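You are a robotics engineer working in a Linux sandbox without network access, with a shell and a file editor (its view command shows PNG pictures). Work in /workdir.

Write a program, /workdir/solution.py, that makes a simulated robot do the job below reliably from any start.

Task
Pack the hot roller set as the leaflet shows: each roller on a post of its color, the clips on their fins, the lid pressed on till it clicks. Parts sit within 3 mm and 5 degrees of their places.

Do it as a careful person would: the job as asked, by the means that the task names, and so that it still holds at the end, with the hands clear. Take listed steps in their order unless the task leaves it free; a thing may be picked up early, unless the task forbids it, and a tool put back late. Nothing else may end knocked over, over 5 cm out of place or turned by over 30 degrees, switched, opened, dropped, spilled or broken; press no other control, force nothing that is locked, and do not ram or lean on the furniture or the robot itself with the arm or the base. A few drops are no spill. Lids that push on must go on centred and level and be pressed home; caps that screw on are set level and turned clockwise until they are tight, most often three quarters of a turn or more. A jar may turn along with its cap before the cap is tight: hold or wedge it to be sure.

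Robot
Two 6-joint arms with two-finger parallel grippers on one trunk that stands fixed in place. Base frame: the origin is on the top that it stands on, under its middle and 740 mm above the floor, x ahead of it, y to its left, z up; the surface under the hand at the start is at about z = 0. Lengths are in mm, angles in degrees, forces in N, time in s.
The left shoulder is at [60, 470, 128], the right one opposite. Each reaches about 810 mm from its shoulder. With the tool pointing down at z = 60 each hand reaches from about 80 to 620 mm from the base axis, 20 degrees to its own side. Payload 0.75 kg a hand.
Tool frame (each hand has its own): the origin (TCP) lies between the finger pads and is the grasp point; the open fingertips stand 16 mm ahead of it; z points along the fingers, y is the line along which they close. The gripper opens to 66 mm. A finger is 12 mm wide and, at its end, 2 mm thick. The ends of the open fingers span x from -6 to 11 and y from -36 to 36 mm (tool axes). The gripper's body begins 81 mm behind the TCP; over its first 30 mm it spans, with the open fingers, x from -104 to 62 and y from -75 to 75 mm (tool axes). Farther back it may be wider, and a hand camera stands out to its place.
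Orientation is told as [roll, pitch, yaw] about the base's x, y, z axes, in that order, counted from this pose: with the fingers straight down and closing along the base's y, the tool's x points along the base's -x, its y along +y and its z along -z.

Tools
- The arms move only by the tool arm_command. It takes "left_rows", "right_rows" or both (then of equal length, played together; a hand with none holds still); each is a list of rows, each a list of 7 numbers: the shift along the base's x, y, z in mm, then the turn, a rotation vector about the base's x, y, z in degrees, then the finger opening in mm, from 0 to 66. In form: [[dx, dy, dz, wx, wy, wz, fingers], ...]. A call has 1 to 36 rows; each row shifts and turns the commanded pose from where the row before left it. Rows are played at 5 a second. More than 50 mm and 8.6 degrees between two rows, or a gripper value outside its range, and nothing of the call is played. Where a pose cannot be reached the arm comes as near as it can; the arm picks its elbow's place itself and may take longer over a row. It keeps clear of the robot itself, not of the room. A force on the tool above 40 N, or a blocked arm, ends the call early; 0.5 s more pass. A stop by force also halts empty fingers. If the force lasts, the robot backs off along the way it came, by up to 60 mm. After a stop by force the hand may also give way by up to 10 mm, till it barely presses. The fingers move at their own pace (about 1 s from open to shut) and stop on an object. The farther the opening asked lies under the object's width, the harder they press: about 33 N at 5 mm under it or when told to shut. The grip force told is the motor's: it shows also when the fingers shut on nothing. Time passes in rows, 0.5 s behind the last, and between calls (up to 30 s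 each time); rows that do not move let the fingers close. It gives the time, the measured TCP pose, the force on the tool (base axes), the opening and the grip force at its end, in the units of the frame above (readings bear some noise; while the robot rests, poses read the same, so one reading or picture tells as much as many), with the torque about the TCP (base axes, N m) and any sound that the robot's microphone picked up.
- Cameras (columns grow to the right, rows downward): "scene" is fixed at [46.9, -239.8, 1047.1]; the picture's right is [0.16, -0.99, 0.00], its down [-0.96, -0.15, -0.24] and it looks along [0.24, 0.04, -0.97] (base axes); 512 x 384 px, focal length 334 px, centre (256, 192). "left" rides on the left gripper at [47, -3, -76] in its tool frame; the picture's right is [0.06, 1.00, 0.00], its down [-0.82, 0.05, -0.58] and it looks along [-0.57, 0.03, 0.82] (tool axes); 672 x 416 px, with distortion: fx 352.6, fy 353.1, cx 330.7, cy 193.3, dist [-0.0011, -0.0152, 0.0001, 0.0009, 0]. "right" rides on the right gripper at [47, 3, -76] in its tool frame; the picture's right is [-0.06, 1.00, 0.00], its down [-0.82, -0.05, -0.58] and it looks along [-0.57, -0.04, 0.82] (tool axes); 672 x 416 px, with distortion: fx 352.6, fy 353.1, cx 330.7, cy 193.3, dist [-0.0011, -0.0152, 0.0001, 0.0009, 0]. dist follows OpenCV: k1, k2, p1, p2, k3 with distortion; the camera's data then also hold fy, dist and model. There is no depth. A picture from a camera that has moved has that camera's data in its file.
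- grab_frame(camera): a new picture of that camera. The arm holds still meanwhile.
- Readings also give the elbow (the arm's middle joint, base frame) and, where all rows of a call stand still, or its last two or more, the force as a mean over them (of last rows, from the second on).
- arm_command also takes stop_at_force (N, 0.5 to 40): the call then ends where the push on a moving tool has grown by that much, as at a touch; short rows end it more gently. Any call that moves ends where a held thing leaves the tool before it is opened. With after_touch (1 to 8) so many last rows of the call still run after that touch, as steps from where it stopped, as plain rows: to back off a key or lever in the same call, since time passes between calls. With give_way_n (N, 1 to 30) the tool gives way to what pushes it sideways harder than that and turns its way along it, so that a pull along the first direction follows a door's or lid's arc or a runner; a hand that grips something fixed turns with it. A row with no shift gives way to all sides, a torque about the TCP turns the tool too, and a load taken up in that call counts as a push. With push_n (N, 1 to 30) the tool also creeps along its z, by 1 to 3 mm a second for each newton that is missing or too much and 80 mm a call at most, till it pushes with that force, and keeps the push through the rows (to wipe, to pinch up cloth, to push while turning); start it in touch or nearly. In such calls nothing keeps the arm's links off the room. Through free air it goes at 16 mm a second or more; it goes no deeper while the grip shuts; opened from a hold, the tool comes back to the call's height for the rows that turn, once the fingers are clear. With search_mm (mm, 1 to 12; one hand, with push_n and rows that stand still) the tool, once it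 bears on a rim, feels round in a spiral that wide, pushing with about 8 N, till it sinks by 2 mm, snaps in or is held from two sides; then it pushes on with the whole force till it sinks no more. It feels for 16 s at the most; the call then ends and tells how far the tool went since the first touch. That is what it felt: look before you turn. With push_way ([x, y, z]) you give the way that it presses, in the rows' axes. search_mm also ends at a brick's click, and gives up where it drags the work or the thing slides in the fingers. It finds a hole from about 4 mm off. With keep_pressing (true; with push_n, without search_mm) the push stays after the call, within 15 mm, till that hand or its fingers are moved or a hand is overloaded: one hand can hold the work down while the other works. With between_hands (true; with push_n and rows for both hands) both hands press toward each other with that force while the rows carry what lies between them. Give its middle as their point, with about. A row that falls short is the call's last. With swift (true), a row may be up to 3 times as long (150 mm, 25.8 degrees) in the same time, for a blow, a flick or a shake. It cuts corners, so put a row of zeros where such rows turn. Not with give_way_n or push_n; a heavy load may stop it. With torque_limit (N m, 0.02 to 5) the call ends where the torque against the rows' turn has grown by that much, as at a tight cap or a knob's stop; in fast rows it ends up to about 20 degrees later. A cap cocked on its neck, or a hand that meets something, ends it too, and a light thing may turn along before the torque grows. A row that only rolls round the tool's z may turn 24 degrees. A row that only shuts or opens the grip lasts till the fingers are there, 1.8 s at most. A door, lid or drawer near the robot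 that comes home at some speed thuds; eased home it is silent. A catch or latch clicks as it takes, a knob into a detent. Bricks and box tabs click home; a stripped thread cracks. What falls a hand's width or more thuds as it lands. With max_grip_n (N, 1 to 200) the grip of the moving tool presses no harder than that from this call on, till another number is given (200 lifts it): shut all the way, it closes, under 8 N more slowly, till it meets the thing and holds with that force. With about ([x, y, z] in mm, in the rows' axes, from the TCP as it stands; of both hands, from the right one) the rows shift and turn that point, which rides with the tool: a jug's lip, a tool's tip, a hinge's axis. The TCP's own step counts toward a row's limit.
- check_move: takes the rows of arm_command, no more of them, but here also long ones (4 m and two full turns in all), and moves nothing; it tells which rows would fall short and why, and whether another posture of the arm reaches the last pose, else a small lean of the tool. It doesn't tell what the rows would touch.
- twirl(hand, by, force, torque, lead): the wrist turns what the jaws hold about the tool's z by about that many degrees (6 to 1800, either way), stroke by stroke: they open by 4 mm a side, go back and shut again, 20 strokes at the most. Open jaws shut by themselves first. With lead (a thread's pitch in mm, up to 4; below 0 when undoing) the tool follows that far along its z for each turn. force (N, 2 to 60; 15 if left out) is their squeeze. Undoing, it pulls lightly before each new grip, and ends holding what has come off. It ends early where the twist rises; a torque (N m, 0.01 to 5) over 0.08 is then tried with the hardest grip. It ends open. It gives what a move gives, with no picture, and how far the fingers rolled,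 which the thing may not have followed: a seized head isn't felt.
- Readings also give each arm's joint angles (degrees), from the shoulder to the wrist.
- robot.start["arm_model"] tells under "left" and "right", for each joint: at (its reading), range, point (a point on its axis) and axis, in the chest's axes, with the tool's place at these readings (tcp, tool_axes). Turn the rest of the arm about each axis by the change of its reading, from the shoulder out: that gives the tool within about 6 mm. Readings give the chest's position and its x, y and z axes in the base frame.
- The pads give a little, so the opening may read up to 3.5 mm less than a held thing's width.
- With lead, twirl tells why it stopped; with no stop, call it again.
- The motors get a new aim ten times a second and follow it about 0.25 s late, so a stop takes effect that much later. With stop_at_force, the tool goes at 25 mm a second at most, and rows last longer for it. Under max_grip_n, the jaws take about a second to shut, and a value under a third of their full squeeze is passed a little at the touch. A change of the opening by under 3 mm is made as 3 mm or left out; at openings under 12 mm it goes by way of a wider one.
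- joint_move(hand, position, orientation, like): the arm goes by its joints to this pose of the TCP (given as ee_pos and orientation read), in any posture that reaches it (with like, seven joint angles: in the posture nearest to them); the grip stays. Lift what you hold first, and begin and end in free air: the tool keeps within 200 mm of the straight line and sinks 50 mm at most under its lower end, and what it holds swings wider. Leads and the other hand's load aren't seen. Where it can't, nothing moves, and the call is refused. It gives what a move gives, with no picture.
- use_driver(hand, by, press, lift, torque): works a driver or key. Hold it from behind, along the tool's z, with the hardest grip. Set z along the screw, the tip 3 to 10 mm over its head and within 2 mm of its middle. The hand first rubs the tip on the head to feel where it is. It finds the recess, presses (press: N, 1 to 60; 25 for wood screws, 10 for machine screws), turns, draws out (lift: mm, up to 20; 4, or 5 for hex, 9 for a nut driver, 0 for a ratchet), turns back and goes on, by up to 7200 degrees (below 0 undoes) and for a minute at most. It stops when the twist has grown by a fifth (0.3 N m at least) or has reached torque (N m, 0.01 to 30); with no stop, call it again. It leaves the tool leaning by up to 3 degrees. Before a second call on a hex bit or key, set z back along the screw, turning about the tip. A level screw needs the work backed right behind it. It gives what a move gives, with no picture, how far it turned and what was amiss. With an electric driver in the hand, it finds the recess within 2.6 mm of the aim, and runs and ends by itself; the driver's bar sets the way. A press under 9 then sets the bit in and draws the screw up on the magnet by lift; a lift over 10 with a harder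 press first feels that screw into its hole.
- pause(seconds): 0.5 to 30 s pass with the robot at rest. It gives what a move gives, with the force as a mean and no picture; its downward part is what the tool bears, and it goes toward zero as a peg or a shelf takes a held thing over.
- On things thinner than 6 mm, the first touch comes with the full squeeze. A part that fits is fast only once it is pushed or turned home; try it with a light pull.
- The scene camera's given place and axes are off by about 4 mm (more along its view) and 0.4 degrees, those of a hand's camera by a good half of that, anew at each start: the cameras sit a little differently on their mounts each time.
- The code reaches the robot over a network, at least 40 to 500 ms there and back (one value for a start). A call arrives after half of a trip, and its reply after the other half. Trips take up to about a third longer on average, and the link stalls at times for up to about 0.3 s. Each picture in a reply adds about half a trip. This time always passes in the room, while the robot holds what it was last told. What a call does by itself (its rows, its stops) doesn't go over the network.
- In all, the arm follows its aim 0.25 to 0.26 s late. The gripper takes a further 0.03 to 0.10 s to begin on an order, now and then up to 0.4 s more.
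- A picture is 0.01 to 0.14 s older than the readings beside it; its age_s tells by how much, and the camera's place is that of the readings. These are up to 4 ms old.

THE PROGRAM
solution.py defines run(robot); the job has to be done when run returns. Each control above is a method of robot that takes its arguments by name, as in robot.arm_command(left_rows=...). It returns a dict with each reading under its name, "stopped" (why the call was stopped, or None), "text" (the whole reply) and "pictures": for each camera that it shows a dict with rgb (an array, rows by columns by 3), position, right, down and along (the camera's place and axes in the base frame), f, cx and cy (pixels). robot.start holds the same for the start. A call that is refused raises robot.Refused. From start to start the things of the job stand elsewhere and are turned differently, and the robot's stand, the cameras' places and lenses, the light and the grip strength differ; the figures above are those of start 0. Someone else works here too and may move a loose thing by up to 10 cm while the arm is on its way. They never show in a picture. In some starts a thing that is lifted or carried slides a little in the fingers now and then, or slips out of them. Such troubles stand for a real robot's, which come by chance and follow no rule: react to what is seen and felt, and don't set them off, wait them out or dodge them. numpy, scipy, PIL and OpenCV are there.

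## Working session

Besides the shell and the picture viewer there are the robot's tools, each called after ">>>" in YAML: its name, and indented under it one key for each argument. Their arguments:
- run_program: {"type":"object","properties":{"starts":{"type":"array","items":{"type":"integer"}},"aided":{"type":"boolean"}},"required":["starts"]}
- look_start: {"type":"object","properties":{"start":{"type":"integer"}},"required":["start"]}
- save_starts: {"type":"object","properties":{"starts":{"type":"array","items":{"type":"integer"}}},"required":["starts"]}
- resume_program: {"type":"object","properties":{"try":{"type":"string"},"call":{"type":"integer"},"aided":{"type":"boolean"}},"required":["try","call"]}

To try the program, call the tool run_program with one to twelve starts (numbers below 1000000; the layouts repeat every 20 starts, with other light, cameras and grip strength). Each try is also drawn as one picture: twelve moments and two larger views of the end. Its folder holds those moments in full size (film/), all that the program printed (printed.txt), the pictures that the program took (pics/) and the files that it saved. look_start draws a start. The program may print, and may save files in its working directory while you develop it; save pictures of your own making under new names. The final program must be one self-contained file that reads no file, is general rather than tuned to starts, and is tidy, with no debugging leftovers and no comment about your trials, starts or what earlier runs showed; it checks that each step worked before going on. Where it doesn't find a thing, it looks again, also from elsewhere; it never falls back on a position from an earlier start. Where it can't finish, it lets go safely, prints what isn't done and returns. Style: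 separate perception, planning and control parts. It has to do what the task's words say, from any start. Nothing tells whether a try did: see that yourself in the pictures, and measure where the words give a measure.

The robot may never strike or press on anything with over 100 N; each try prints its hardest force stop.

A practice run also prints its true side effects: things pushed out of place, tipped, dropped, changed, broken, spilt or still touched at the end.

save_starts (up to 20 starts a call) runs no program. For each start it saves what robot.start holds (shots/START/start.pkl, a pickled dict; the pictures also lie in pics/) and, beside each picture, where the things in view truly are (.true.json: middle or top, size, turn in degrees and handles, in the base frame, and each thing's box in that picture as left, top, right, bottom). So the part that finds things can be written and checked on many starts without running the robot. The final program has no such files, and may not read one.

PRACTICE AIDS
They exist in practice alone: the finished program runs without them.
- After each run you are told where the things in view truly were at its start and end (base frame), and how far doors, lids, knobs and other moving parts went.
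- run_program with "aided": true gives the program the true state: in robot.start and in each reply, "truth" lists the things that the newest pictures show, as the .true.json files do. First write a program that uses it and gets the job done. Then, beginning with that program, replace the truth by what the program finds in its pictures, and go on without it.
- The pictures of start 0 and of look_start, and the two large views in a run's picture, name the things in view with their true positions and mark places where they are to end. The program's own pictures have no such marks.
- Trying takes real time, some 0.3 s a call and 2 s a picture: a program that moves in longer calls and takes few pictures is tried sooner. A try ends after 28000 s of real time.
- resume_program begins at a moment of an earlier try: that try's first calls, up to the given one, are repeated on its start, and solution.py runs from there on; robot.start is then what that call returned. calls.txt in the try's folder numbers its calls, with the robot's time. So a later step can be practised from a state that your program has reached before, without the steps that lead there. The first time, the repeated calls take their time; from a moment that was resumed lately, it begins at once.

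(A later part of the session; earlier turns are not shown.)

```bash
cd /workdir && ls -la . src runs && wc -l src/*
```

```text
.:
total 136
drwxr-xr-x  8 agent agent  4096 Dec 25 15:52 .
drwxr-xr-x 22 root  root   4096 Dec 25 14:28 ..
-rwxr-xr-x  1 agent agent   265 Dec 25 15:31 build.sh
-rw-r--r--  1 agent agent  5123 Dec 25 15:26 dev.py
-rw-r--r--  1 agent agent  1170 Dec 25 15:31 hook.py
-rw-r--r--  1 agent agent   726 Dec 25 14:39 mont.py
drwxr-xr-x  2 agent agent  4096 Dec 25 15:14 old
drwxr-xr-x  2 agent agent  4096 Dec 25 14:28 pics
-rw-r--r--  1 agent agent  1031 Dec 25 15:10 plot.py
-rw-r--r--  1 agent agent  4098 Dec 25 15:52 replay.py
drwxr-xr-x 14 agent agent  4096 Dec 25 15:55 runs
drwxr-xr-x 22 agent agent  4096 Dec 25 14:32 shots
-rw-r--r--  1 agent agent 65942 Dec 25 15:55 solution.py
drwxr-xr-x  2 agent agent  4096 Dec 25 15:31 src
drwxr-xr-x  3 agent agent  4096 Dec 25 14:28 start0

runs:
total 56
drwxr-xr-x 14 agent agent 4096 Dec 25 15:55 .
drwxr-xr-x  8 agent agent 4096 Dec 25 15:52 ..
drwxr-xr-x  3 agent agent 4096 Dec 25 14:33 002_start1
drwxr-xr-x  4 agent agent 4096 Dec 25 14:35 003_start0
drwxr-xr-x  4 agent agent 4096 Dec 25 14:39 004_start0
drwxr-xr-x  4 agent agent 4096 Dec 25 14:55 005_start3
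drwxr-xr-x  4 agent agent 4096 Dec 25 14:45 005_start5
drwxr-xr-x  4 agent agent 4096 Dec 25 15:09 006_start0
drwxr-xr-x  4 agent agent 4096 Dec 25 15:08 006_start5
drwxr-xr-x  4 agent agent 4096 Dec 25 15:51 007_start1
drwxr-xr-x  4 agent agent 4096 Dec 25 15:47 007_start2
drwxr-xr-x  4 agent agent 4096 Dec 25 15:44 007_start5
drwxr-xr-x  4 agent agent 4096 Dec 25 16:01 008_start1
drwxr-xr-x  4 agent agent 4096 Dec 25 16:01 008_start5

src:
total 84
drwxr-xr-x 2 agent agent  4096 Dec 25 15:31 .
drwxr-xr-x 8 agent agent  4096 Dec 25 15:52 ..
-rw-r--r-- 1 agent agent  5635 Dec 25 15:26 10_geometry.py
-rw-r--r-- 1 agent agent 10163 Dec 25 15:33 20_models.py
-rw-r--r-- 1 agent agent 22788 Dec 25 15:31 30_perception.py
-rw-r--r-- 1 agent agent  9846 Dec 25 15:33 40_planning.py
-rw-r--r-- 1 agent agent  4129 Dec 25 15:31 50_control.py
-rw-r--r-- 1 agent agent 11509 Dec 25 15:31 60_job.py
  163 src/10_geometry.py
  215 src/20_models.py
  439 src/30_perception.py
  212 src/40_planning.py
   87 src/50_control.py
  256 src/60_job.py
 1372 total
```

```bash
cd /workdir && cat src/10_geometry.py src/20_models.py
```

```text
"""Pack the hot roller set: rollers on their posts, clips on their fins, lid on top.

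The file has five parts: geometry, models, perception, planning and control; the job at its end
puts them together. Lengths are in mm and angles in degrees; a pose is a 4 x 4 matrix.
"""
from dataclasses import dataclass
from functools import lru_cache

import cv2
import numpy as np
from scipy.optimize import least_squares
from scipy.spatial import ConvexHull
from scipy.spatial.transform import Rotation

# ==================================================================================================
# Geometry
# ==================================================================================================

UP = np.array([0.0, 0.0, 1.0])
POINTING_DOWN = np.diag([-1.0, 1.0, -1.0])


def turn(vector):
    """The rotation matrix of a rotation vector."""
    return cv2.Rodrigues(np.radians(np.asarray(vector, float)))[0]


def turn_of(matrix):
    """The rotation vector of a rotation matrix."""
    return Rotation.from_matrix(matrix[:3, :3]).as_rotvec(degrees=True)


def about_x(angle):
    return turn([angle, 0, 0])


def about_y(angle):
    return turn([0, angle, 0])


def about_z(angle):
    return turn([0, 0, angle])


def pose(rotation=np.eye(3), place=(0, 0, 0)):
    matrix = np.eye(4)
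    matrix[:3, :3], matrix[:3, 3] = rotation, place
    return matrix


def inverse(frame):
    return pose(frame[:3, :3].T, -frame[:3, :3].T @ frame[:3, 3])


def apply(frame, points):
    return np.asarray(points, float) @ frame[:3, :3].T + frame[:3, 3]


def shifted(frame, shift):
    return pose(frame[:3, :3], frame[:3, 3] + shift)


def raised(frame, height):
    return shifted(frame, height * UP)


def nudged(frame, step, pivot):
    """The frame turned about the pivot by step[:3] and shifted by step[3:]."""
    rotation = turn(step[:3])
    return pose(rotation, pivot + step[3:] - rotation @ pivot) @ frame


def between(first, last, share):
    """The pose that lies this share of the straight way from the first to the last."""
    rotation = turn(share * turn_of(last[:3, :3] @ first[:3, :3].T)) @ first[:3, :3]
    return pose(rotation, first[:3, 3] + share * (last[:3, 3] - first[:3, 3]))


def length(vector):
    return float(np.linalg.norm(vector))


def unit(vector):
    return np.asarray(vector, float) / length(vector)


def wrap(angle):
    return (angle + 180) % 360 - 180


def heading(vector):
    return float(np.degrees(np.arctan2(vector[1], vector[0])))


def angle_between(first, second):
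    return float(np.degrees(np.arccos(np.clip(unit(first) @ unit(second), -1, 1))))


def turn_onto(first, second):
    """The shortest rotation that takes the first direction to the second."""
    axis = np.cross(first, second)
    return turn(unit(axis) * angle_between(first, second)) if length(axis) > 1e-9 else np.eye(3)


def tool_axes(bearing, lean):
    """A hand that points down, leaning by so much toward the bearing, its camera behind it."""
    return about_z(bearing) @ about_y(-lean) @ POINTING_DOWN


def circle(radius, x=0.0, y=0.0, corners=32):
    angles = np.linspace(0, 2 * np.pi, corners, endpoint=False)
    return np.column_stack([x + radius * np.cos(angles), y + radius * np.sin(angles)])


def rectangle(size_x, size_y, x=0.0, y=0.0, rounding=0.0):
    signs = np.array([[1, 1], [-1, 1], [-1, -1], [1, -1]])
    middles = [x, y] + signs * [size_x / 2 - rounding, size_y / 2 - rounding]
    if not rounding:
        return middles
    ring = circle(rounding, corners=16)
    return np.vstack([middle + ring[np.arange(4 * k, 4 * k + 5) % 16] for k, middle in enumerate(middles)])


def prism(outline, *heights):
    return np.vstack([np.column_stack([outline, np.full(len(outline), z)]) for z in heights])


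class Solid:
    """A convex piece of a thing, and the name of its look."""

    def __init__(self, look, *points):
        self.look, self.points = look, np.vstack(points).astype(float)
        hull = ConvexHull(self.points)
        self.planes, self.triangles = np.unique(hull.equations.round(5), axis=0), self.points[hull.simplices]
        self.middle = (self.points.min(0) + self.points.max(0)) / 2
        self.radius = np.linalg.norm(self.points - self.middle, axis=1).max()

    def depths(self, origin, rays):
        """How far each ray runs before it enters the solid."""
        depth = np.full(len(rays), np.inf)
        offset = self.middle - origin
        near = np.flatnonzero(offset @ offset - (rays @ offset) ** 2 < self.radius ** 2)
        if len(near):
            slope = rays[near] @ self.planes[:, :3].T + 1e-12
            crossing = -(self.planes[:, :3] @ origin + self.planes[:, 3]) / slope
            enter = np.where(slope < 0, crossing, -np.inf).max(1)
            leave = np.where(slope > 0, crossing, np.inf).min(1)
            depth[near] = np.where((0 < enter) & (enter < leave), enter, np.inf)
        return depth

    def skin(self, spacing):
        """Points all over its surface."""
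        points = [self.points]
        for triangle in self.triangles:
            count = int(np.linalg.norm(triangle - np.roll(triangle, 1, 0), axis=1).max() / spacing) + 1
            first, second = np.triu_indices(count + 1)
            points.append(np.column_stack([first, second - first, count - second]) / count @ triangle)
        points = np.vstack(points)
        return points[np.unique((points / spacing).round(), axis=0, return_index=True)[1]]

    def distances(self, points):
        """A lower bound on each point's distance from the solid; negative inside it."""
        return (points @ self.planes[:, :3].T + self.planes[:, 3]).max(1)


# ==================================================================================================
# Models: the parts of the set, and the robot
# ==================================================================================================

BOARD_TOP = 9.0
BOARD_SIZE = (320.0, 780.0)
DECK_HEIGHT = 42.0                    # above the case's foot; the case's frame lies on the deck
LEDGE_DEPTH = 7.2                     # the lid's rim rests so far under the deck
POST_HEIGHT = 45.0
FIN_HEIGHT = 17.0
ROLLER_HEIGHT = 64.0
CLIP_HEIGHT = 38.0
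LID_HEIGHT = 102.0
ROLLER_RADIUS = {"teal": 17.0, "purple": 14.0, "pink": 11.0}
POST_RADIUS = {"teal": 7.1, "purple": 5.5, "pink": 3.9}
POST_ROWS = {"teal": 45.0, "purple": -5.7, "pink": -50.2}
POST_COLUMNS = (70.3, 27.8, -14.7)
FIN_LINE = -70.2
FIN_PITCH = 48.5


@dataclass
class Hold:
    """Where the pads go on a shape, the line along which they close, and how much it is disliked."""
    point: tuple
    across: np.ndarray
    width: float
    cost: float = 0.0


@dataclass(eq=False)
class Shape:
    """What one kind of thing is made of. Its frame lies at its foot, with z up."""
    name: str
    colour: str
    solids: list
    holds: list = ()                  # the ways to take it
    rests: list = ()                  # the ways it can lie, upright first, each with the turn that repeats it

    def __post_init__(self):
        points = np.vstack([solid.points for solid in self.solids])
        self.points = points[ConvexHull(points).vertices]
        self.middle = (points.min(0) + points.max(0)) / 2
        self.radius = np.linalg.norm(self.points - self.middle, axis=1).max()
        self.skin = np.vstack([solid.skin(max(4.0, solid.radius / 15)) for solid in self.solids])


@dataclass(eq=False)
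class Thing:
    shape: Shape
    pose: np.ndarray

    @property
    def middle(self):
        return apply(self.pose, self.shape.middle)

    @property
    def tilt(self):
        return angle_between(self.pose[:3, 2], UP)

    @property
    def corners(self):
        return apply(self.pose, self.shape.points)

    @property
    def lowest(self):
        return self.corners[:, 2].min()

    @property
    def highest(self):
        return self.corners[:, 2].max()


def resting(shape, rotation, place):
    """The shape turned so, its middle above the place and its lowest point level with it."""
    thing = Thing(shape, pose(rotation))
    return Thing(shape, pose(rotation, place - np.r_[thing.middle[:2], thing.lowest]))


def case_shape():
    solids = [Solid("dark", prism(rectangle(165, 215, rounding=12.7), -DECK_HEIGHT, -LEDGE_DEPTH)),
              Solid("white", prism(rectangle(155, 205, rounding=11.3), -LEDGE_DEPTH, 0))]
    for colour, x in POST_ROWS.items():
        for y in POST_COLUMNS:
            solids.append(Solid(colour, prism(circle(ROLLER_RADIUS[colour] + 1.9, x, y), 0, 0.2)))
            solids.append(Solid("steel", prism(circle(POST_RADIUS[colour], x, y, 16), 0, POST_HEIGHT - 4),
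                                prism(circle(POST_RADIUS[colour] - 1.5, x, y, 16), POST_HEIGHT)))
    for k in (-1, 0, 1):
        solids.append(Solid("dark", prism(rectangle(37.3, 5.1, k * FIN_PITCH, FIN_LINE), 0, FIN_HEIGHT)))
    for k in (-1.5, -0.5, 0.5, 1.5):
        solids.append(Solid("dark", prism(rectangle(6.5, 21.5, k * FIN_PITCH, FIN_LINE), 0, 7.3)))
    return Shape("case", "white", solids)


def roller_shape(colour):
    radius, cap, dot = ROLLER_RADIUS[colour], ROLLER_HEIGHT - 7, ROLLER_HEIGHT - 0.3
    layers = [("white", radius, 0, 2.5), (colour, radius - 1.6, 2.5, cap), ("white", radius, cap, dot),
              (colour, 0.55 * radius, dot, ROLLER_HEIGHT)]
    solids = [Solid(look, prism(circle(size, corners=24), low, high)) for look, size, low, high in layers]
    holds = [Hold((0, 0, ROLLER_HEIGHT - 11), about_z(yaw)[:, 1], 2 * radius) for yaw in range(0, 360, 15)]
    holds += [Hold((0, 0, z), np.array([0, side, 0]), 2 * radius, 6) for z in (32, 12) for side in (-1, 1)]
    return Shape(f"{colour} roller", colour, solids, holds, [(np.eye(3), 1), (about_y(90), 360), (about_x(180), 1)])


def clip_shape():
    """Its slot runs along x."""
    leg = [(4.3, 0), (9.4, 0), (11.1, 10.2), (8.9, 20), (4.3, 20)]
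    wing = [(2.6, 23), (5.5, 23), (10.9, 37.2), (8, 38.2)]
    solids = [Solid("orange", prism(rectangle(38, 17.8), 20, 23))]
    for section, half in ((leg, 19), (wing, 11)):
        solids += [Solid("orange", [(x, side * y, z) for y, z in section for x in (-half, half)]) for side in (-1, 1)]
    holds = []
    for side in (-1, 1):
        holds += [Hold((0, 0, z), np.array([0, side, 0]), 22, cost) for z, cost in ((31, 0), (15, 0.5))]
        holds += [Hold((0, 0, z), np.array([side, 0, 0]), 38, cost) for z, cost in ((25, 0), (15, 0.5))]
    return Shape("clip", "orange", solids, holds,
                 [(np.eye(3), 180), (about_x(90), 360), (about_y(90), 360), (about_x(180), 180)])


def lid_shape():
    """Its long sides run along y, as the case's do."""
    shell = Solid("lilac", prism(rectangle(161, 211, rounding=12), 0, 80), prism(rectangle(157, 207, rounding=12), 83))
    handle = Solid("dark", prism(rectangle(15, 68), 84, LID_HEIGHT - 2), prism(rectangle(11, 64), LID_HEIGHT))
    return Shape("lid", "lilac", [shell, handle],
                 [Hold((0, 0, LID_HEIGHT - 3), np.array([side, 0, 0]), 15) for side in (-1, 1)], [(np.eye(3), 180)])


@lru_cache(maxsize=None)
def hand_shape(opening):
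    """The two fingers, the rail, the housings and the camera, in the tool's frame."""
    layers = [(16.5, -1.5, 10.5, 2), (0, -6, 14, 8), (-45, -24, 28, 26), (-56, -26, 31, 29), (-72, -22, 24, 29)]
    fingers = [Solid("dark", [(x, side * (opening / 2 + y), z) for z, back, front, thick in layers
                              for x in (back, front) for y in (0, thick)]) for side in (-1, 1)]
    body = [Solid("dark", prism(rectangle(size_x, size_y, x), near, far)) for size_x, size_y, x, near, far in
            ((52, 154, 0, -70, -100), (66, 64, 0, -100, -200), (76, 60, -67, -81, -135), (34, 44, 52, -70, -92))]
    return Shape("hand", "dark", fingers + body)


def bench_shape():
    """The board, and the room behind it that the leaflet may take up. Its frame lies under the case."""
    leaflet = Solid("ground", prism(rectangle(200, 580, 279), 0), prism(rectangle(105, 580, 326), 270))
    return Shape("bench", "ground", [Solid("ground", prism(rectangle(*BOARD_SIZE), 0, BOARD_TOP)), leaflet])


CASE, CLIP, LID, BENCH = case_shape(), clip_shape(), lid_shape(), bench_shape()
ROLLERS = {colour: roller_shape(colour) for colour in ROLLER_RADIUS}
PARTS = [*ROLLERS.values(), CLIP]
ARM_BASE = Shape("base", "dark", [Solid("dark", prism(circle(radius, corners=16), 0, top))
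                                  for radius, top in ((106, 12), (72, 84), (56, 170))])


@dataclass(eq=False)
class Slot:
    """A place in the case: what goes there, and how far above it that thing meets its post or fin."""
    name: str
    shape: Shape
    place: tuple
    entry: float


SLOTS = [Slot(f"{colour} roller {k + 1}", ROLLERS[colour], (x, y, 0), POST_HEIGHT)
         for colour, x in POST_ROWS.items() for k, y in enumerate(POST_COLUMNS)]
SLOTS += [Slot(f"clip {k + 1}", CLIP, (x * FIN_PITCH, FIN_LINE, 0), FIN_HEIGHT) for k, x in enumerate((0, 1, -1))]
LID_SLOT = Slot("lid", LID, (0, 0, -LEDGE_DEPTH), LEDGE_DEPTH)

FULL_OPENING = 66.0
PAD = np.array([3.0, 0.0, 5.0])       # the middle of the finger pads, in the tool's frame
CAMERA = np.array([47.0, 0.0, -76.0])
SIGHT = unit([-0.38, 0.0, 0.92])      # the camera's line of sight just clear of the fingertips


class Kinematics:
    """One arm's chain. The joints are waist, shoulder, elbow, forearm roll, wrist pitch and roll."""

    LOW = np.array([-170, -85, 22, -150, 10, -165])
    HIGH = np.array([170, 78, 156, 150, 120, 165])

    def __init__(self, model, chest):
        shoulder, elbow, wrist = (np.array(model["point"][k]) for k in (1, 3, 5))
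        self.shoulder = shoulder + chest
        self.upper_arm, self.forearm = length(elbow - shoulder), length(wrist - elbow)
        self.hand = length(model["tcp"] - wrist)

    def forward(self, joints):
        axes = about_z(joints[0]) @ about_y(joints[1])
        place = self.shoulder + self.upper_arm * axes[:, 2]
        axes = axes @ about_y(joints[2])
        place = place + self.forearm * axes[:, 2]
        axes = axes @ about_z(joints[3]) @ about_y(joints[4]) @ about_z(joints[5])
        return pose(axes, place + self.hand * axes[:, 2])

    def joints(self, tools):
        """The joints, elbow up, for one pose of the tool or many; out of reach, the arm is stretched."""
        x, y, z, place = np.moveaxis(tools[..., :3, :], -1, 0)
        way, first, second = place - self.hand * z - self.shoulder, self.upper_arm, self.forearm
        elbow = np.arccos(np.clip(((way ** 2).sum(-1) - first ** 2 - second ** 2) / (2 * first * second), -1, 1))
        shoulder = (np.arctan2(np.hypot(way[..., 0], way[..., 1]), way[..., 2])
                    - np.arctan2(second * np.sin(elbow), first + second * np.cos(elbow)))
        waist, pitch = np.arctan2(way[..., 1], way[..., 0]), shoulder + elbow
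        side = np.stack([-np.sin(waist), np.cos(waist), np.zeros_like(waist)], -1)
        fore = np.stack([np.sin(pitch) * np.cos(waist), np.sin(pitch) * np.sin(waist), np.cos(pitch)], -1)
        roll = np.arctan2((z * side).sum(-1), (z * np.cross(side, fore)).sum(-1))
        bend = np.arccos(np.clip((z * fore).sum(-1), -1, 1))
        twist = np.arctan2((y * fore).sum(-1), -(x * fore).sum(-1))
        return np.degrees(np.stack([waist, shoulder, elbow, roll, bend, twist], -1))

    def strain(self, tools):
        """How awkward each pose is for the arm; infinite where it is out of reach."""
        joints = self.joints(tools)
        _, _, elbow, roll, bend, twist = np.moveaxis(joints, -1, 0)
        cost = ((np.maximum(45 - elbow, 0) / 14) ** 2 + (np.maximum(elbow - 135, 0) / 20) ** 2 + (roll / 35) ** 2
                + (np.maximum(30 - bend, 0) / 15) ** 2 + (twist / 80) ** 2)
        return np.where(((self.LOW < joints) & (joints < self.HIGH)).all(-1), cost, np.inf)
```

```bash
cd /workdir && cat src/30_perception.py
```

```text
# ==================================================================================================
# Perception
# ==================================================================================================

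PALETTE = {"teal": (40, 135, 120), "purple": (105, 62, 140), "pink": (205, 95, 125),
           "orange": (160, 80, 25), "white": (215, 205, 195), "dark": (55, 52, 50),
           "steel": (160, 150, 140), "lilac": (135, 112, 108), "ground": (185, 160, 125)}
LOOKS = list(PALETTE)
HUES = {"teal": (165, 26, 0.14), "purple": (54, 26, 0.17), "pink": (-5, 21, 0.27), "orange": (-60, 16, 0.58)}


def contrast(inside, outside):
    """The mix of red, green and blue that falls from one look to the other, and little at a shadow."""
    first, second = np.array(PALETTE[inside], float), np.array(PALETTE[outside], float)
    pair = {inside, outside}
    if inside == outside or pair in ({"steel", "white"}, {"steel", "ground"}):
        return np.zeros(3)
    if "dark" in pair or pair == {"lilac", "white"}:
        return unit(first - second)
    if inside in HUES and outside not in HUES:
        return unit(first - unit(second) * (first @ unit(second)))
    if outside in HUES and inside not in HUES:
        return unit(unit(first) * (second @ unit(first)) - second)
    return unit(unit(first) - unit(second))


CONTRASTS = np.array([[contrast(inside, outside) for outside in LOOKS] for inside in LOOKS])


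class View:
    """A picture, the pose of its camera, and which of its pixels the robot hides."""

    def __init__(self, picture, balance=(1, 1, 1)):
        self.rgb = cv2.GaussianBlur(picture["rgb"] * np.array(balance, np.float32), (0, 0), 0.8)
        self.size = np.array(self.rgb.shape[1::-1])
        self.matrix = np.array([[picture["f"], 0, picture["cx"]],
                                [0, picture.get("fy", picture["f"]), picture["cy"]], [0, 0, 1]])
        self.distortion = np.array(picture.get("dist", np.zeros(5)), float)
        axes = np.column_stack([picture["right"], picture["down"], picture["along"]])
        self.camera = pose(Rotation.from_matrix(axes).as_matrix(), picture["position"])
        self.hidden = np.zeros(self.rgb.shape[:2], bool)
        self.colours = self.sort_colours()

    def sort_colours(self):
        logs = np.log(self.rgb / np.array(PALETTE["white"], np.float32) + 0.03)
        red, blue = logs[..., 0] - logs[..., 1], logs[..., 2] - (logs[..., 0] + logs[..., 1]) / 2
        hue, strength = np.degrees(np.arctan2(blue, red)), np.hypot(red, blue)
        lit = self.rgb.max(2) > 22
        return {name: lit & (abs(wrap(hue - middle)) < spread) & (strength > least)
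                for name, (middle, spread, least) in HUES.items()}

    @property
    def place(self):
        return self.camera[:3, 3]

    def ahead(self, points):
        return (points - self.place) @ self.camera[:3, 2]

    def project(self, points):
        seen = (np.asarray(points, float) - self.place) @ self.camera[:3, :3]
        depth = np.maximum(seen[..., 2], 1.0)
        x, y = np.clip(seen[..., 0] / depth, -20, 20), np.clip(seen[..., 1] / depth, -20, 20)
        k1, k2, p1, p2, k3 = self.distortion
        square = np.minimum(x * x + y * y, 2.0)
        gain = 1 + square * (k1 + square * (k2 + square * k3))
        bent = np.stack([x * gain + 2 * p1 * x * y + p2 * (square + 2 * x * x),
                         y * gain + 2 * p2 * x * y + p1 * (square + 2 * y * y)], -1)
        return bent * np.diag(self.matrix)[:2] + self.matrix[:2, 2]

    def rays(self, pixels):
        flat = cv2.undistortPoints(np.array(pixels, float).reshape(-1, 1, 2), self.matrix, self.distortion)
        rays = np.column_stack([flat.reshape(-1, 2), np.ones(len(flat))]) @ self.camera[:3, :3].T
        return rays / np.linalg.norm(rays, axis=1, keepdims=True)

    def at_height(self, pixels, height):
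        rays = self.rays(pixels)
        return self.place + rays * ((height - self.place[2]) / np.minimum(rays[:, 2], -1e-3))[:, None]

    def shows(self, pixels, border=4):
        """Which of these pixels lie in the picture and are not hidden by the robot."""
        inside = ((pixels > border) & (pixels < self.size - 1 - border)).all(-1)
        columns, rows = np.moveaxis(np.clip(pixels, 0, self.size - 1).astype(int), -1, 0)
        return inside & ~self.hidden[rows, columns]

    def sample(self, image, pixels):
        pixels = pixels.astype(np.float32)
        return cv2.remap(image.astype(np.float32, copy=False), pixels[..., 0], pixels[..., 1], cv2.INTER_LINEAR)


def trace(view, pixels, things):
    """The solid that each pixel shows (None for the ground), and how far away it is."""
    rays = view.rays(pixels)
    nearest, met = np.full(len(rays), np.inf), np.full(len(rays), None)
    for thing in things:
        origin, local = apply(inverse(thing.pose), view.place), rays @ thing.pose[:3, :3]
        for solid in thing.shape.solids:
            depth = solid.depths(origin, local)
            nearer = depth < nearest
            nearest[nearer], met[nearer] = depth[nearer], solid
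    return met, nearest


def outline(view, thing, spacing=3.0):
    """Points along the outlines of the thing's solids, their outward normals, and their solids."""
    points, normals, solids = [np.zeros((0, 3))], [np.zeros((0, 2))], []
    for solid in thing.shape.solids:
        corners = apply(thing.pose, solid.points)
        if view.ahead(corners).max() < 15:
            continue
        pixels = view.project(corners)
        first = cv2.convexHull(pixels.astype(np.float32), returnPoints=False).ravel()
        second = np.roll(first, -1)
        sides = pixels[second] - pixels[first]
        lengths = np.linalg.norm(sides, axis=1) + 1e-9
        ends = np.r_[0, np.cumsum(lengths)]
        along = np.arange(spacing / 2, ends[-1], max(spacing, ends[-1] / 600))
        side = np.searchsorted(ends, along) - 1
        share = ((along - ends[side]) / lengths[side])[:, None]
        depths = view.ahead(corners)[:, None]
        near, far = (1 - share) / depths[first[side]], share / depths[second[side]]
        valid = (np.minimum(depths[first[side]], depths[second[side]]) > 15).ravel()
        points.append(((near * corners[first[side]] + far * corners[second[side]]) / (near + far))[valid])
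        normals.append((sides[side, ::-1] * [1, -1] / lengths[side, None])[valid])
        solids += [solid] * int(valid.sum())
    return np.vstack(points), np.vstack(normals), np.array(solids, object)


def find_edges(view, things, others, reach):
    """Seek the things' outlines in the picture, up to reach pixels from where they should be.

    Gives the outline points that ought to show, their normals, and how far out each edge was
    found (nan where there is none).
    """
    points, normals, solids = (np.concatenate(part) for part in zip(*(outline(view, t) for t in things)))
    pixels = view.project(points)
    keep = view.shows(pixels)
    points, normals, solids, pixels = points[keep], normals[keep], solids[keep], pixels[keep]
    if not keep.any():
        return points, normals, np.zeros(0)
    inner, inner_depth = trace(view, pixels - 0.7 * normals, things + others)
    outer, outer_depth = trace(view, pixels + 1.5 * normals, things + others)
    depth = np.linalg.norm(points - view.place, axis=1)
    mix = CONTRASTS[[LOOKS.index(solid.look) for solid in solids],
                    [LOOKS.index(solid.look if solid else "ground") for solid in outer]]
    keep = (inner == solids) & (inner_depth > depth - 40) & (outer_depth > depth - 6) & mix.any(1)
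    points, normals, pixels, mix = points[keep], normals[keep], pixels[keep], mix[keep]
    if not keep.any():
        return points, normals, np.zeros(0)
    steps = np.arange(-reach - 1, reach + 1.01, 0.5)
    profile = np.einsum("nsc,nc->ns", view.sample(view.rgb, pixels[:, None] + steps[:, None] * normals[:, None]), mix)
    fall, steps = profile[:, :-2] - profile[:, 2:], steps[1:-1]
    best = (fall * np.exp(-0.5 * (steps / reach) ** 2))[:, 1:-1].argmax(1) + 1
    before, peak, after = (fall[np.arange(len(best)), best + k] for k in (-1, 0, 1))
    offsets = steps[best] + np.clip(0.25 * (before - after) / np.minimum(before - 2 * peak + after, -1e-6), -0.5, 0.5)
    found = (peak > 0.5 + 0.01 * abs(profile).max(1)) & (best > 1) & (best < len(steps) - 2)
    return points, normals, np.where(found, offsets, np.nan)


@dataclass
class Fit:
    motion: np.ndarray          # takes the things from where they were thought to be to where they are
    edges: int                  # how many outline points lie on an edge
    share: float                # their share of those that ought to show
    information: np.ndarray     # of a small turn about the first thing's middle, and a shift


def fit_outlines(views, things, others, spread, axes=np.eye(3), reaches=(8, 6, 4, 3, 2, 2)):
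    """Move the things, as one body, till their outlines lie on the pictures' edges.

    spread tells how far they may be turned about and shifted along the axes.
    """
    pivot, step = things[0].middle, np.zeros(6)
    both = np.kron(np.eye(2), axes)
    prior = both @ np.diag(1 / np.array(spread, float) ** 2) @ both.T
    for reach in reaches:
        moved = [Thing(thing.shape, nudged(thing.pose, step, pivot)) for thing in things]
        slopes, offsets = [], []
        for view in views:
            points, normals, found = find_edges(view, moved, others, reach)
            pixels, centre = view.project(points), moved[0].middle
            slopes.append(np.column_stack(
                [((view.project(apply(nudged(np.eye(4), small, centre), points)) - pixels) * normals).sum(1) / 0.01
                 for small in 0.01 * np.eye(6)]))
            offsets.append(found)
        slopes, offsets = np.vstack(slopes), np.concatenate(offsets)
        expected, slopes, offsets = len(offsets), slopes[~np.isnan(offsets)], offsets[~np.isnan(offsets)]
        change, scale = np.zeros(6), max(reach / 4, 0.6)
        for width in (2 * scale, scale, scale):
            weights = 0.5 / (1 + ((offsets - slopes @ change) / width) ** 2) / max(scale, 1)
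            information = slopes.T @ (slopes * weights[:, None])
            change = np.linalg.solve(information + prior, slopes.T @ (weights * offsets) - prior @ step)
        step = step + change
    edges = int((abs(offsets - slopes @ change) < 1.2).sum())
    return Fit(nudged(np.eye(4), step, pivot), edges, edges / max(expected, 1), information)


def search_case(view):
    """The case's pose by its pattern of coloured discs, and how much of the pattern was seen."""
    cell, half = 2.5, 44
    xs, ys = np.arange(40, 640, cell), np.arange(-450, 450, cell)
    deck = BOARD_TOP + DECK_HEIGHT
    pixels = view.project(np.stack([*np.meshgrid(xs, ys, indexing="ij"), np.full((len(xs), len(ys)), deck)], -1))
    maps = np.dstack([view.sample(view.colours[colour] & ~view.hidden, pixels) for colour in POST_ROWS])
    best = (0.0, None)
    for yaw in range(0, 360, 4):
        pattern = np.zeros((2 * half + 1, 2 * half + 1, 3), np.float32)
        cv2.circle(pattern, (half, half), half, (-0.5, -0.5, -0.5), -1)
        for k, (colour, x) in enumerate(POST_ROWS.items()):
            radius = (ROLLER_RADIUS[colour] + 2) / cell
            for y in POST_COLUMNS:
                row, column, _ = about_z(yaw) @ [x, y - POST_COLUMNS[1], 0] / cell + half
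                cv2.circle(pattern, (round(column), round(row)), round(radius),
                           tuple(np.where(np.arange(3) == k, (16 / cell / radius) ** 2, -0.5)), -1)
        _, score, _, (column, row) = cv2.minMaxLoc(cv2.matchTemplate(maps, pattern, cv2.TM_CCORR))
        if score > best[0]:
            middle = pose(about_z(yaw), [xs[row + half], ys[column + half], deck])
            best = (score, middle @ pose(place=[0, -POST_COLUMNS[1], 0]))
    return best[1], best[0] / (9 * np.pi * (16 / cell) ** 2)


def white_balance(view, case):
    """The gains that give the case's deck its proper white."""
    deck = ~grown(~paint(view, [case], "white") | view.hidden, 4)
    gains = np.array(PALETTE["white"]) / np.median(view.rgb[deck], axis=0)
    return gains / gains.mean()


def search_lid(view, in_bounds):
    """The poses that the lid may have, by dark bars like its handle; the likeliest first."""
    cell, half = 2.5, 24
    xs, ys = np.arange(20, 660, cell), np.arange(-500, 720, cell)
    level = BOARD_TOP + LID_HEIGHT - 8
    pixels = view.project(np.stack([*np.meshgrid(xs, ys, indexing="ij"), np.full((len(xs), len(ys)), level)], -1))
    shown = view.shows(pixels)
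    light = np.log(view.sample(view.rgb.mean(2), pixels) + 10)
    dark = np.where(shown, np.clip(np.median(light[shown]) - light, 0, 0.8), 0.3).astype(np.float32)
    scores, yaws = [], np.arange(0, 180, 6)
    for yaw in yaws:
        bar, rim = (cv2.fillConvexPoly(np.zeros((2 * half + 1, 2 * half + 1), np.float32), np.round(
            (rectangle(*size) @ about_z(yaw)[:2, :2].T / cell + half)[:, ::-1]).astype(np.int32), 1)
            for size in ((14, 68), (50, 108)))
        scores.append(cv2.matchTemplate(dark, bar / bar.sum() - (rim - bar) / (rim - bar).sum(), cv2.TM_CCORR))
    best, which, poses = np.max(scores, 0), np.argmax(scores, 0), []
    for _ in range(4):
        _, score, _, (column, row) = cv2.minMaxLoc(best)
        place = np.array([xs[row + half], ys[column + half], BOARD_TOP])
        if score > 0.2 and in_bounds(place):
            poses.append(pose(about_z(yaws[which[row, column]]), place))
        cv2.circle(best, (column, row), half, 0, -1)
    return poses


def align_colours(view, things, reach=45):
    """The small turn of the things about the camera that lays their colours best on the picture's."""
    score = np.zeros((2 * reach + 1, 2 * reach + 1), np.float32)
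    for colour in HUES:
        painted = paint(view, things, colour)
        if painted.any():
            seen = np.where(view.hidden, 0.3, view.colours[colour]).astype(np.float32)
            score += cv2.matchTemplate(np.pad(seen, reach, constant_values=0.3), painted.astype(np.float32),
                                       cv2.TM_CCORR)
    shift = np.array(cv2.minMaxLoc(cv2.GaussianBlur(score, (0, 0), 2))[3]) - reach
    pixel = np.clip(view.project(things[0].middle), 0, view.size)
    rotation = turn_onto(*view.rays([pixel, pixel + shift]))
    return pose(rotation, view.place - rotation @ view.place)


def paint(view, things, look=None):
    """The pixels that show the things, or only those of their solids that have this look."""
    canvas = np.zeros(view.hidden.shape, np.uint8)
    for thing in sorted(things, key=lambda thing: (thing.shape is not CASE, -length(thing.middle - view.place))):
        level = apply(inverse(thing.pose), view.place)[2]
        for solid in sorted(thing.shape.solids, key=lambda solid: -abs(solid.points[:, 2] - level).min()):
            corners = apply(thing.pose, solid.points)
            if view.ahead(corners).max() > 15:
                hull = cv2.convexHull(np.round(view.project(corners) * 8).astype(np.int32))
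                cv2.fillConvexPoly(canvas, hull, int(look in (None, solid.look)), shift=3)
    return canvas > 0


def grown(mask, by):
    return cv2.dilate(mask.astype(np.uint8), np.ones((2 * by + 1, 2 * by + 1), np.uint8)) > 0


def evidence(view, colour, known):
    """For each pixel: 1 where it has the colour, -1 where it has none, 0 where it cannot tell."""
    coloured = np.any(list(view.colours.values()), axis=0)
    votes = np.where(view.colours[colour], 1, np.where(coloured, -0.3, -1)).astype(np.float32)
    in_front = [thing for thing in known if thing.shape is not CASE]
    votes[view.hidden | grown(paint(view, known, colour), 4) | paint(view, in_front, "white")] = 0
    return votes


def support(views, votes, thing):
    """The votes for the thing, the pixels that could vote, and about how many it covers in all."""
    total = np.zeros(3)
    for view, own in zip(views, votes):
        painted, corners = paint(view, [thing], thing.shape.colour), thing.corners
        if painted.any():
            pixels = view.project(corners).astype(np.float32)
            inside = max(paint(view, [thing]).sum(), 1) / cv2.contourArea(cv2.convexHull(pixels))
            total += own[painted].sum(), np.count_nonzero(own[painted]), painted.sum() / min(inside / 0.8, 1)
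    return total


def lay_on_blob(view, votes, thing, reach):
    """The thing moved along the ground, by up to reach pixels, to where it gets most votes."""
    painted = paint(view, [thing], thing.shape.colour).astype(np.uint8)
    left, top, width, height = cv2.boundingRect(painted)
    if not width:
        return thing
    around = np.pad(votes, reach)[top:top + height + 2 * reach, left:left + width + 2 * reach]
    score = cv2.matchTemplate(around, painted[top:top + height, left:left + width].astype(np.float32), cv2.TM_CCORR)
    shift = np.array(cv2.minMaxLoc(cv2.GaussianBlur(score, (0, 0), 1))[3]) - reach
    place = view.at_height([view.project(thing.middle) + shift], thing.middle[2])[0]
    return Thing(thing.shape, shifted(thing.pose, place - thing.middle))


def explain_blob(views, votes, k, pixel, shape, ground):
    """The way of lying that fits best with a blob of the k-th view, and how well it fits (up to 1)."""
    best, view = (-np.inf, 0.0, None), views[k]
    for rest, period in shape.rests:
        for yaw in range(0, period, 15):
            thing, floor = resting(shape, about_z(yaw) @ rest, np.zeros(3)), BOARD_TOP
            for _ in range(2):
                floor = ground(view.at_height([pixel], floor + thing.middle[2])[0])
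            place = view.at_height([pixel], floor + thing.middle[2])[0]
            thing = Thing(shape, shifted(thing.pose, place - thing.middle))
            reach = int(0.7 * shape.radius * view.matrix[0, 0] / length(place - view.place))
            thing = lay_on_blob(view, votes[k], lay_on_blob(view, votes[k], thing, reach), reach // 3)
            score, voters, _ = support(views, votes, thing)
            score -= 0.1 * voters * (thing.tilt > 45)
            if score > best[0]:
                best = (score, score / max(voters, 1), thing)
        if best[1] > 0.78:
            break
    return best[2], best[1]


def find_parts(views, shape, known, ground, in_bounds):
    """The parts of this shape that the views show besides the known things, each with its fit."""
    found, spent = [], [np.zeros_like(view.hidden) for view in views]
    for _ in range(8):
        votes = [evidence(view, shape.colour, known + [thing for thing, _ in found]) for view in views]
        blobs = []
        for k, view in enumerate(views):
            free = cv2.morphologyEx(((votes[k] > 0) & ~spent[k]).astype(np.uint8), cv2.MORPH_OPEN, np.ones((3, 3)))
            count, labels, stats, centres = cv2.connectedComponentsWithStats(free)
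            for label in range(1, count):
                place = view.at_height([centres[label]], 35)[0]
                area = stats[label, 4] * (length(place - view.place) / view.matrix[0, 0]) ** 2
                if 70 < area < 9000 and stats[label, 4] > 25 and in_bounds(place):
                    blobs.append((stats[label, 4], k, centres[label], labels, label))
        if not blobs:
            break
        _, k, pixel, labels, label = max(blobs, key=lambda blob: blob[0])
        thing, quality = explain_blob(views, votes, k, pixel, shape, ground)
        _, voters, whole = support(views, votes, thing)
        if quality > 0.4 and voters > 0.35 * whole:
            found.append((thing, quality))
        else:
            spent[k] |= labels == label
    return found


class Calibration:
    """Turns an arm's readings into its true pose: joint offsets, sag, and how the camera sits."""

    SPREAD = np.array([2.0] * 6 + [0.5] * 2 + [0.25] * 3 + [1.7] * 3)

    def __init__(self, kinematics):
        self.kinematics, self.values = kinematics, np.zeros(len(self.SPREAD))

    def offsets(self, joints, values):
        upper, fore = np.sin(np.radians([joints[1], joints[1] + joints[2]]))
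        return values[:6] + [0, values[6] * (upper + 0.45 * fore), values[7] * fore, 0, 0, 0]

    def true_pose(self, read):
        joints = self.kinematics.joints(read)
        return self.kinematics.forward(joints + self.offsets(joints, self.values))

    def read_pose(self, true):
        joints = self.kinematics.joints(true)
        return self.kinematics.forward(joints - self.offsets(joints - self.values[:6], self.values))

    def camera(self, joints, mount, values=None):
        values = self.values if values is None else values
        tool = self.kinematics.forward(joints + self.offsets(joints, values))
        return tool @ mount @ pose(turn(values[8:11]), values[11:])


@dataclass
class Sighting:
    """The case as one hand's camera saw it."""
    calibration: Calibration
    joints: np.ndarray
    mount: np.ndarray
    case: np.ndarray            # in the camera's frame
    weight: np.ndarray          # turns an error of that pose into standard deviations


def sighting(calibration, joints, mount, view, case, fit):
    both = np.kron(np.eye(2), view.camera[:3, :3])
    covariance = np.linalg.inv(both.T @ fit.information @ both + 1e-4 * np.eye(6))
    covariance += np.diag([0.1, 0.1, 0.07, 0.25, 0.25, 0.4]) ** 2
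    return Sighting(calibration, joints, mount, inverse(view.camera) @ case,
                    np.linalg.cholesky(np.linalg.inv(covariance)).T)


def calibrate(sightings, case):
    """Set the arms' calibrations so that all sightings agree. Gives the case's pose and each misfit."""
    arms = list({id(seen.calibration): seen.calibration for seen in sightings}.values())
    count = len(Calibration.SPREAD)

    def placed(x):
        return pose(about_z(x[0]), x[1:4])

    def errors(x):
        rows = []
        for seen in sightings:
            values = x[4 + count * arms.index(seen.calibration):][:count]
            local = inverse(seen.calibration.camera(seen.joints, seen.mount, values)) @ placed(x)
            shift = apply(local, CASE.middle) - apply(seen.case, CASE.middle)
            rows.append(seen.weight @ np.r_[turn_of(local[:3, :3] @ seen.case[:3, :3].T), shift])
        return np.array(rows)

    def residuals(x):
        misfit = errors(x)
        misfit = misfit / (1 + (misfit ** 2).mean(1, keepdims=True) / 9) ** 0.25
        return np.r_[misfit.ravel(), x[4:] / np.tile(Calibration.SPREAD, len(arms)),
                     (x[3] - BOARD_TOP - DECK_HEIGHT) / 0.5]

    guess = np.concatenate([[heading(case[:3, 0])], case[:3, 3]] + [arm.values for arm in arms])
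    x = least_squares(residuals, guess, max_nfev=30).x
    for k, arm in enumerate(arms):
        arm.values = x[4 + count * k:][:count]
    return placed(x), np.sqrt((errors(x) ** 2).mean(1))
```

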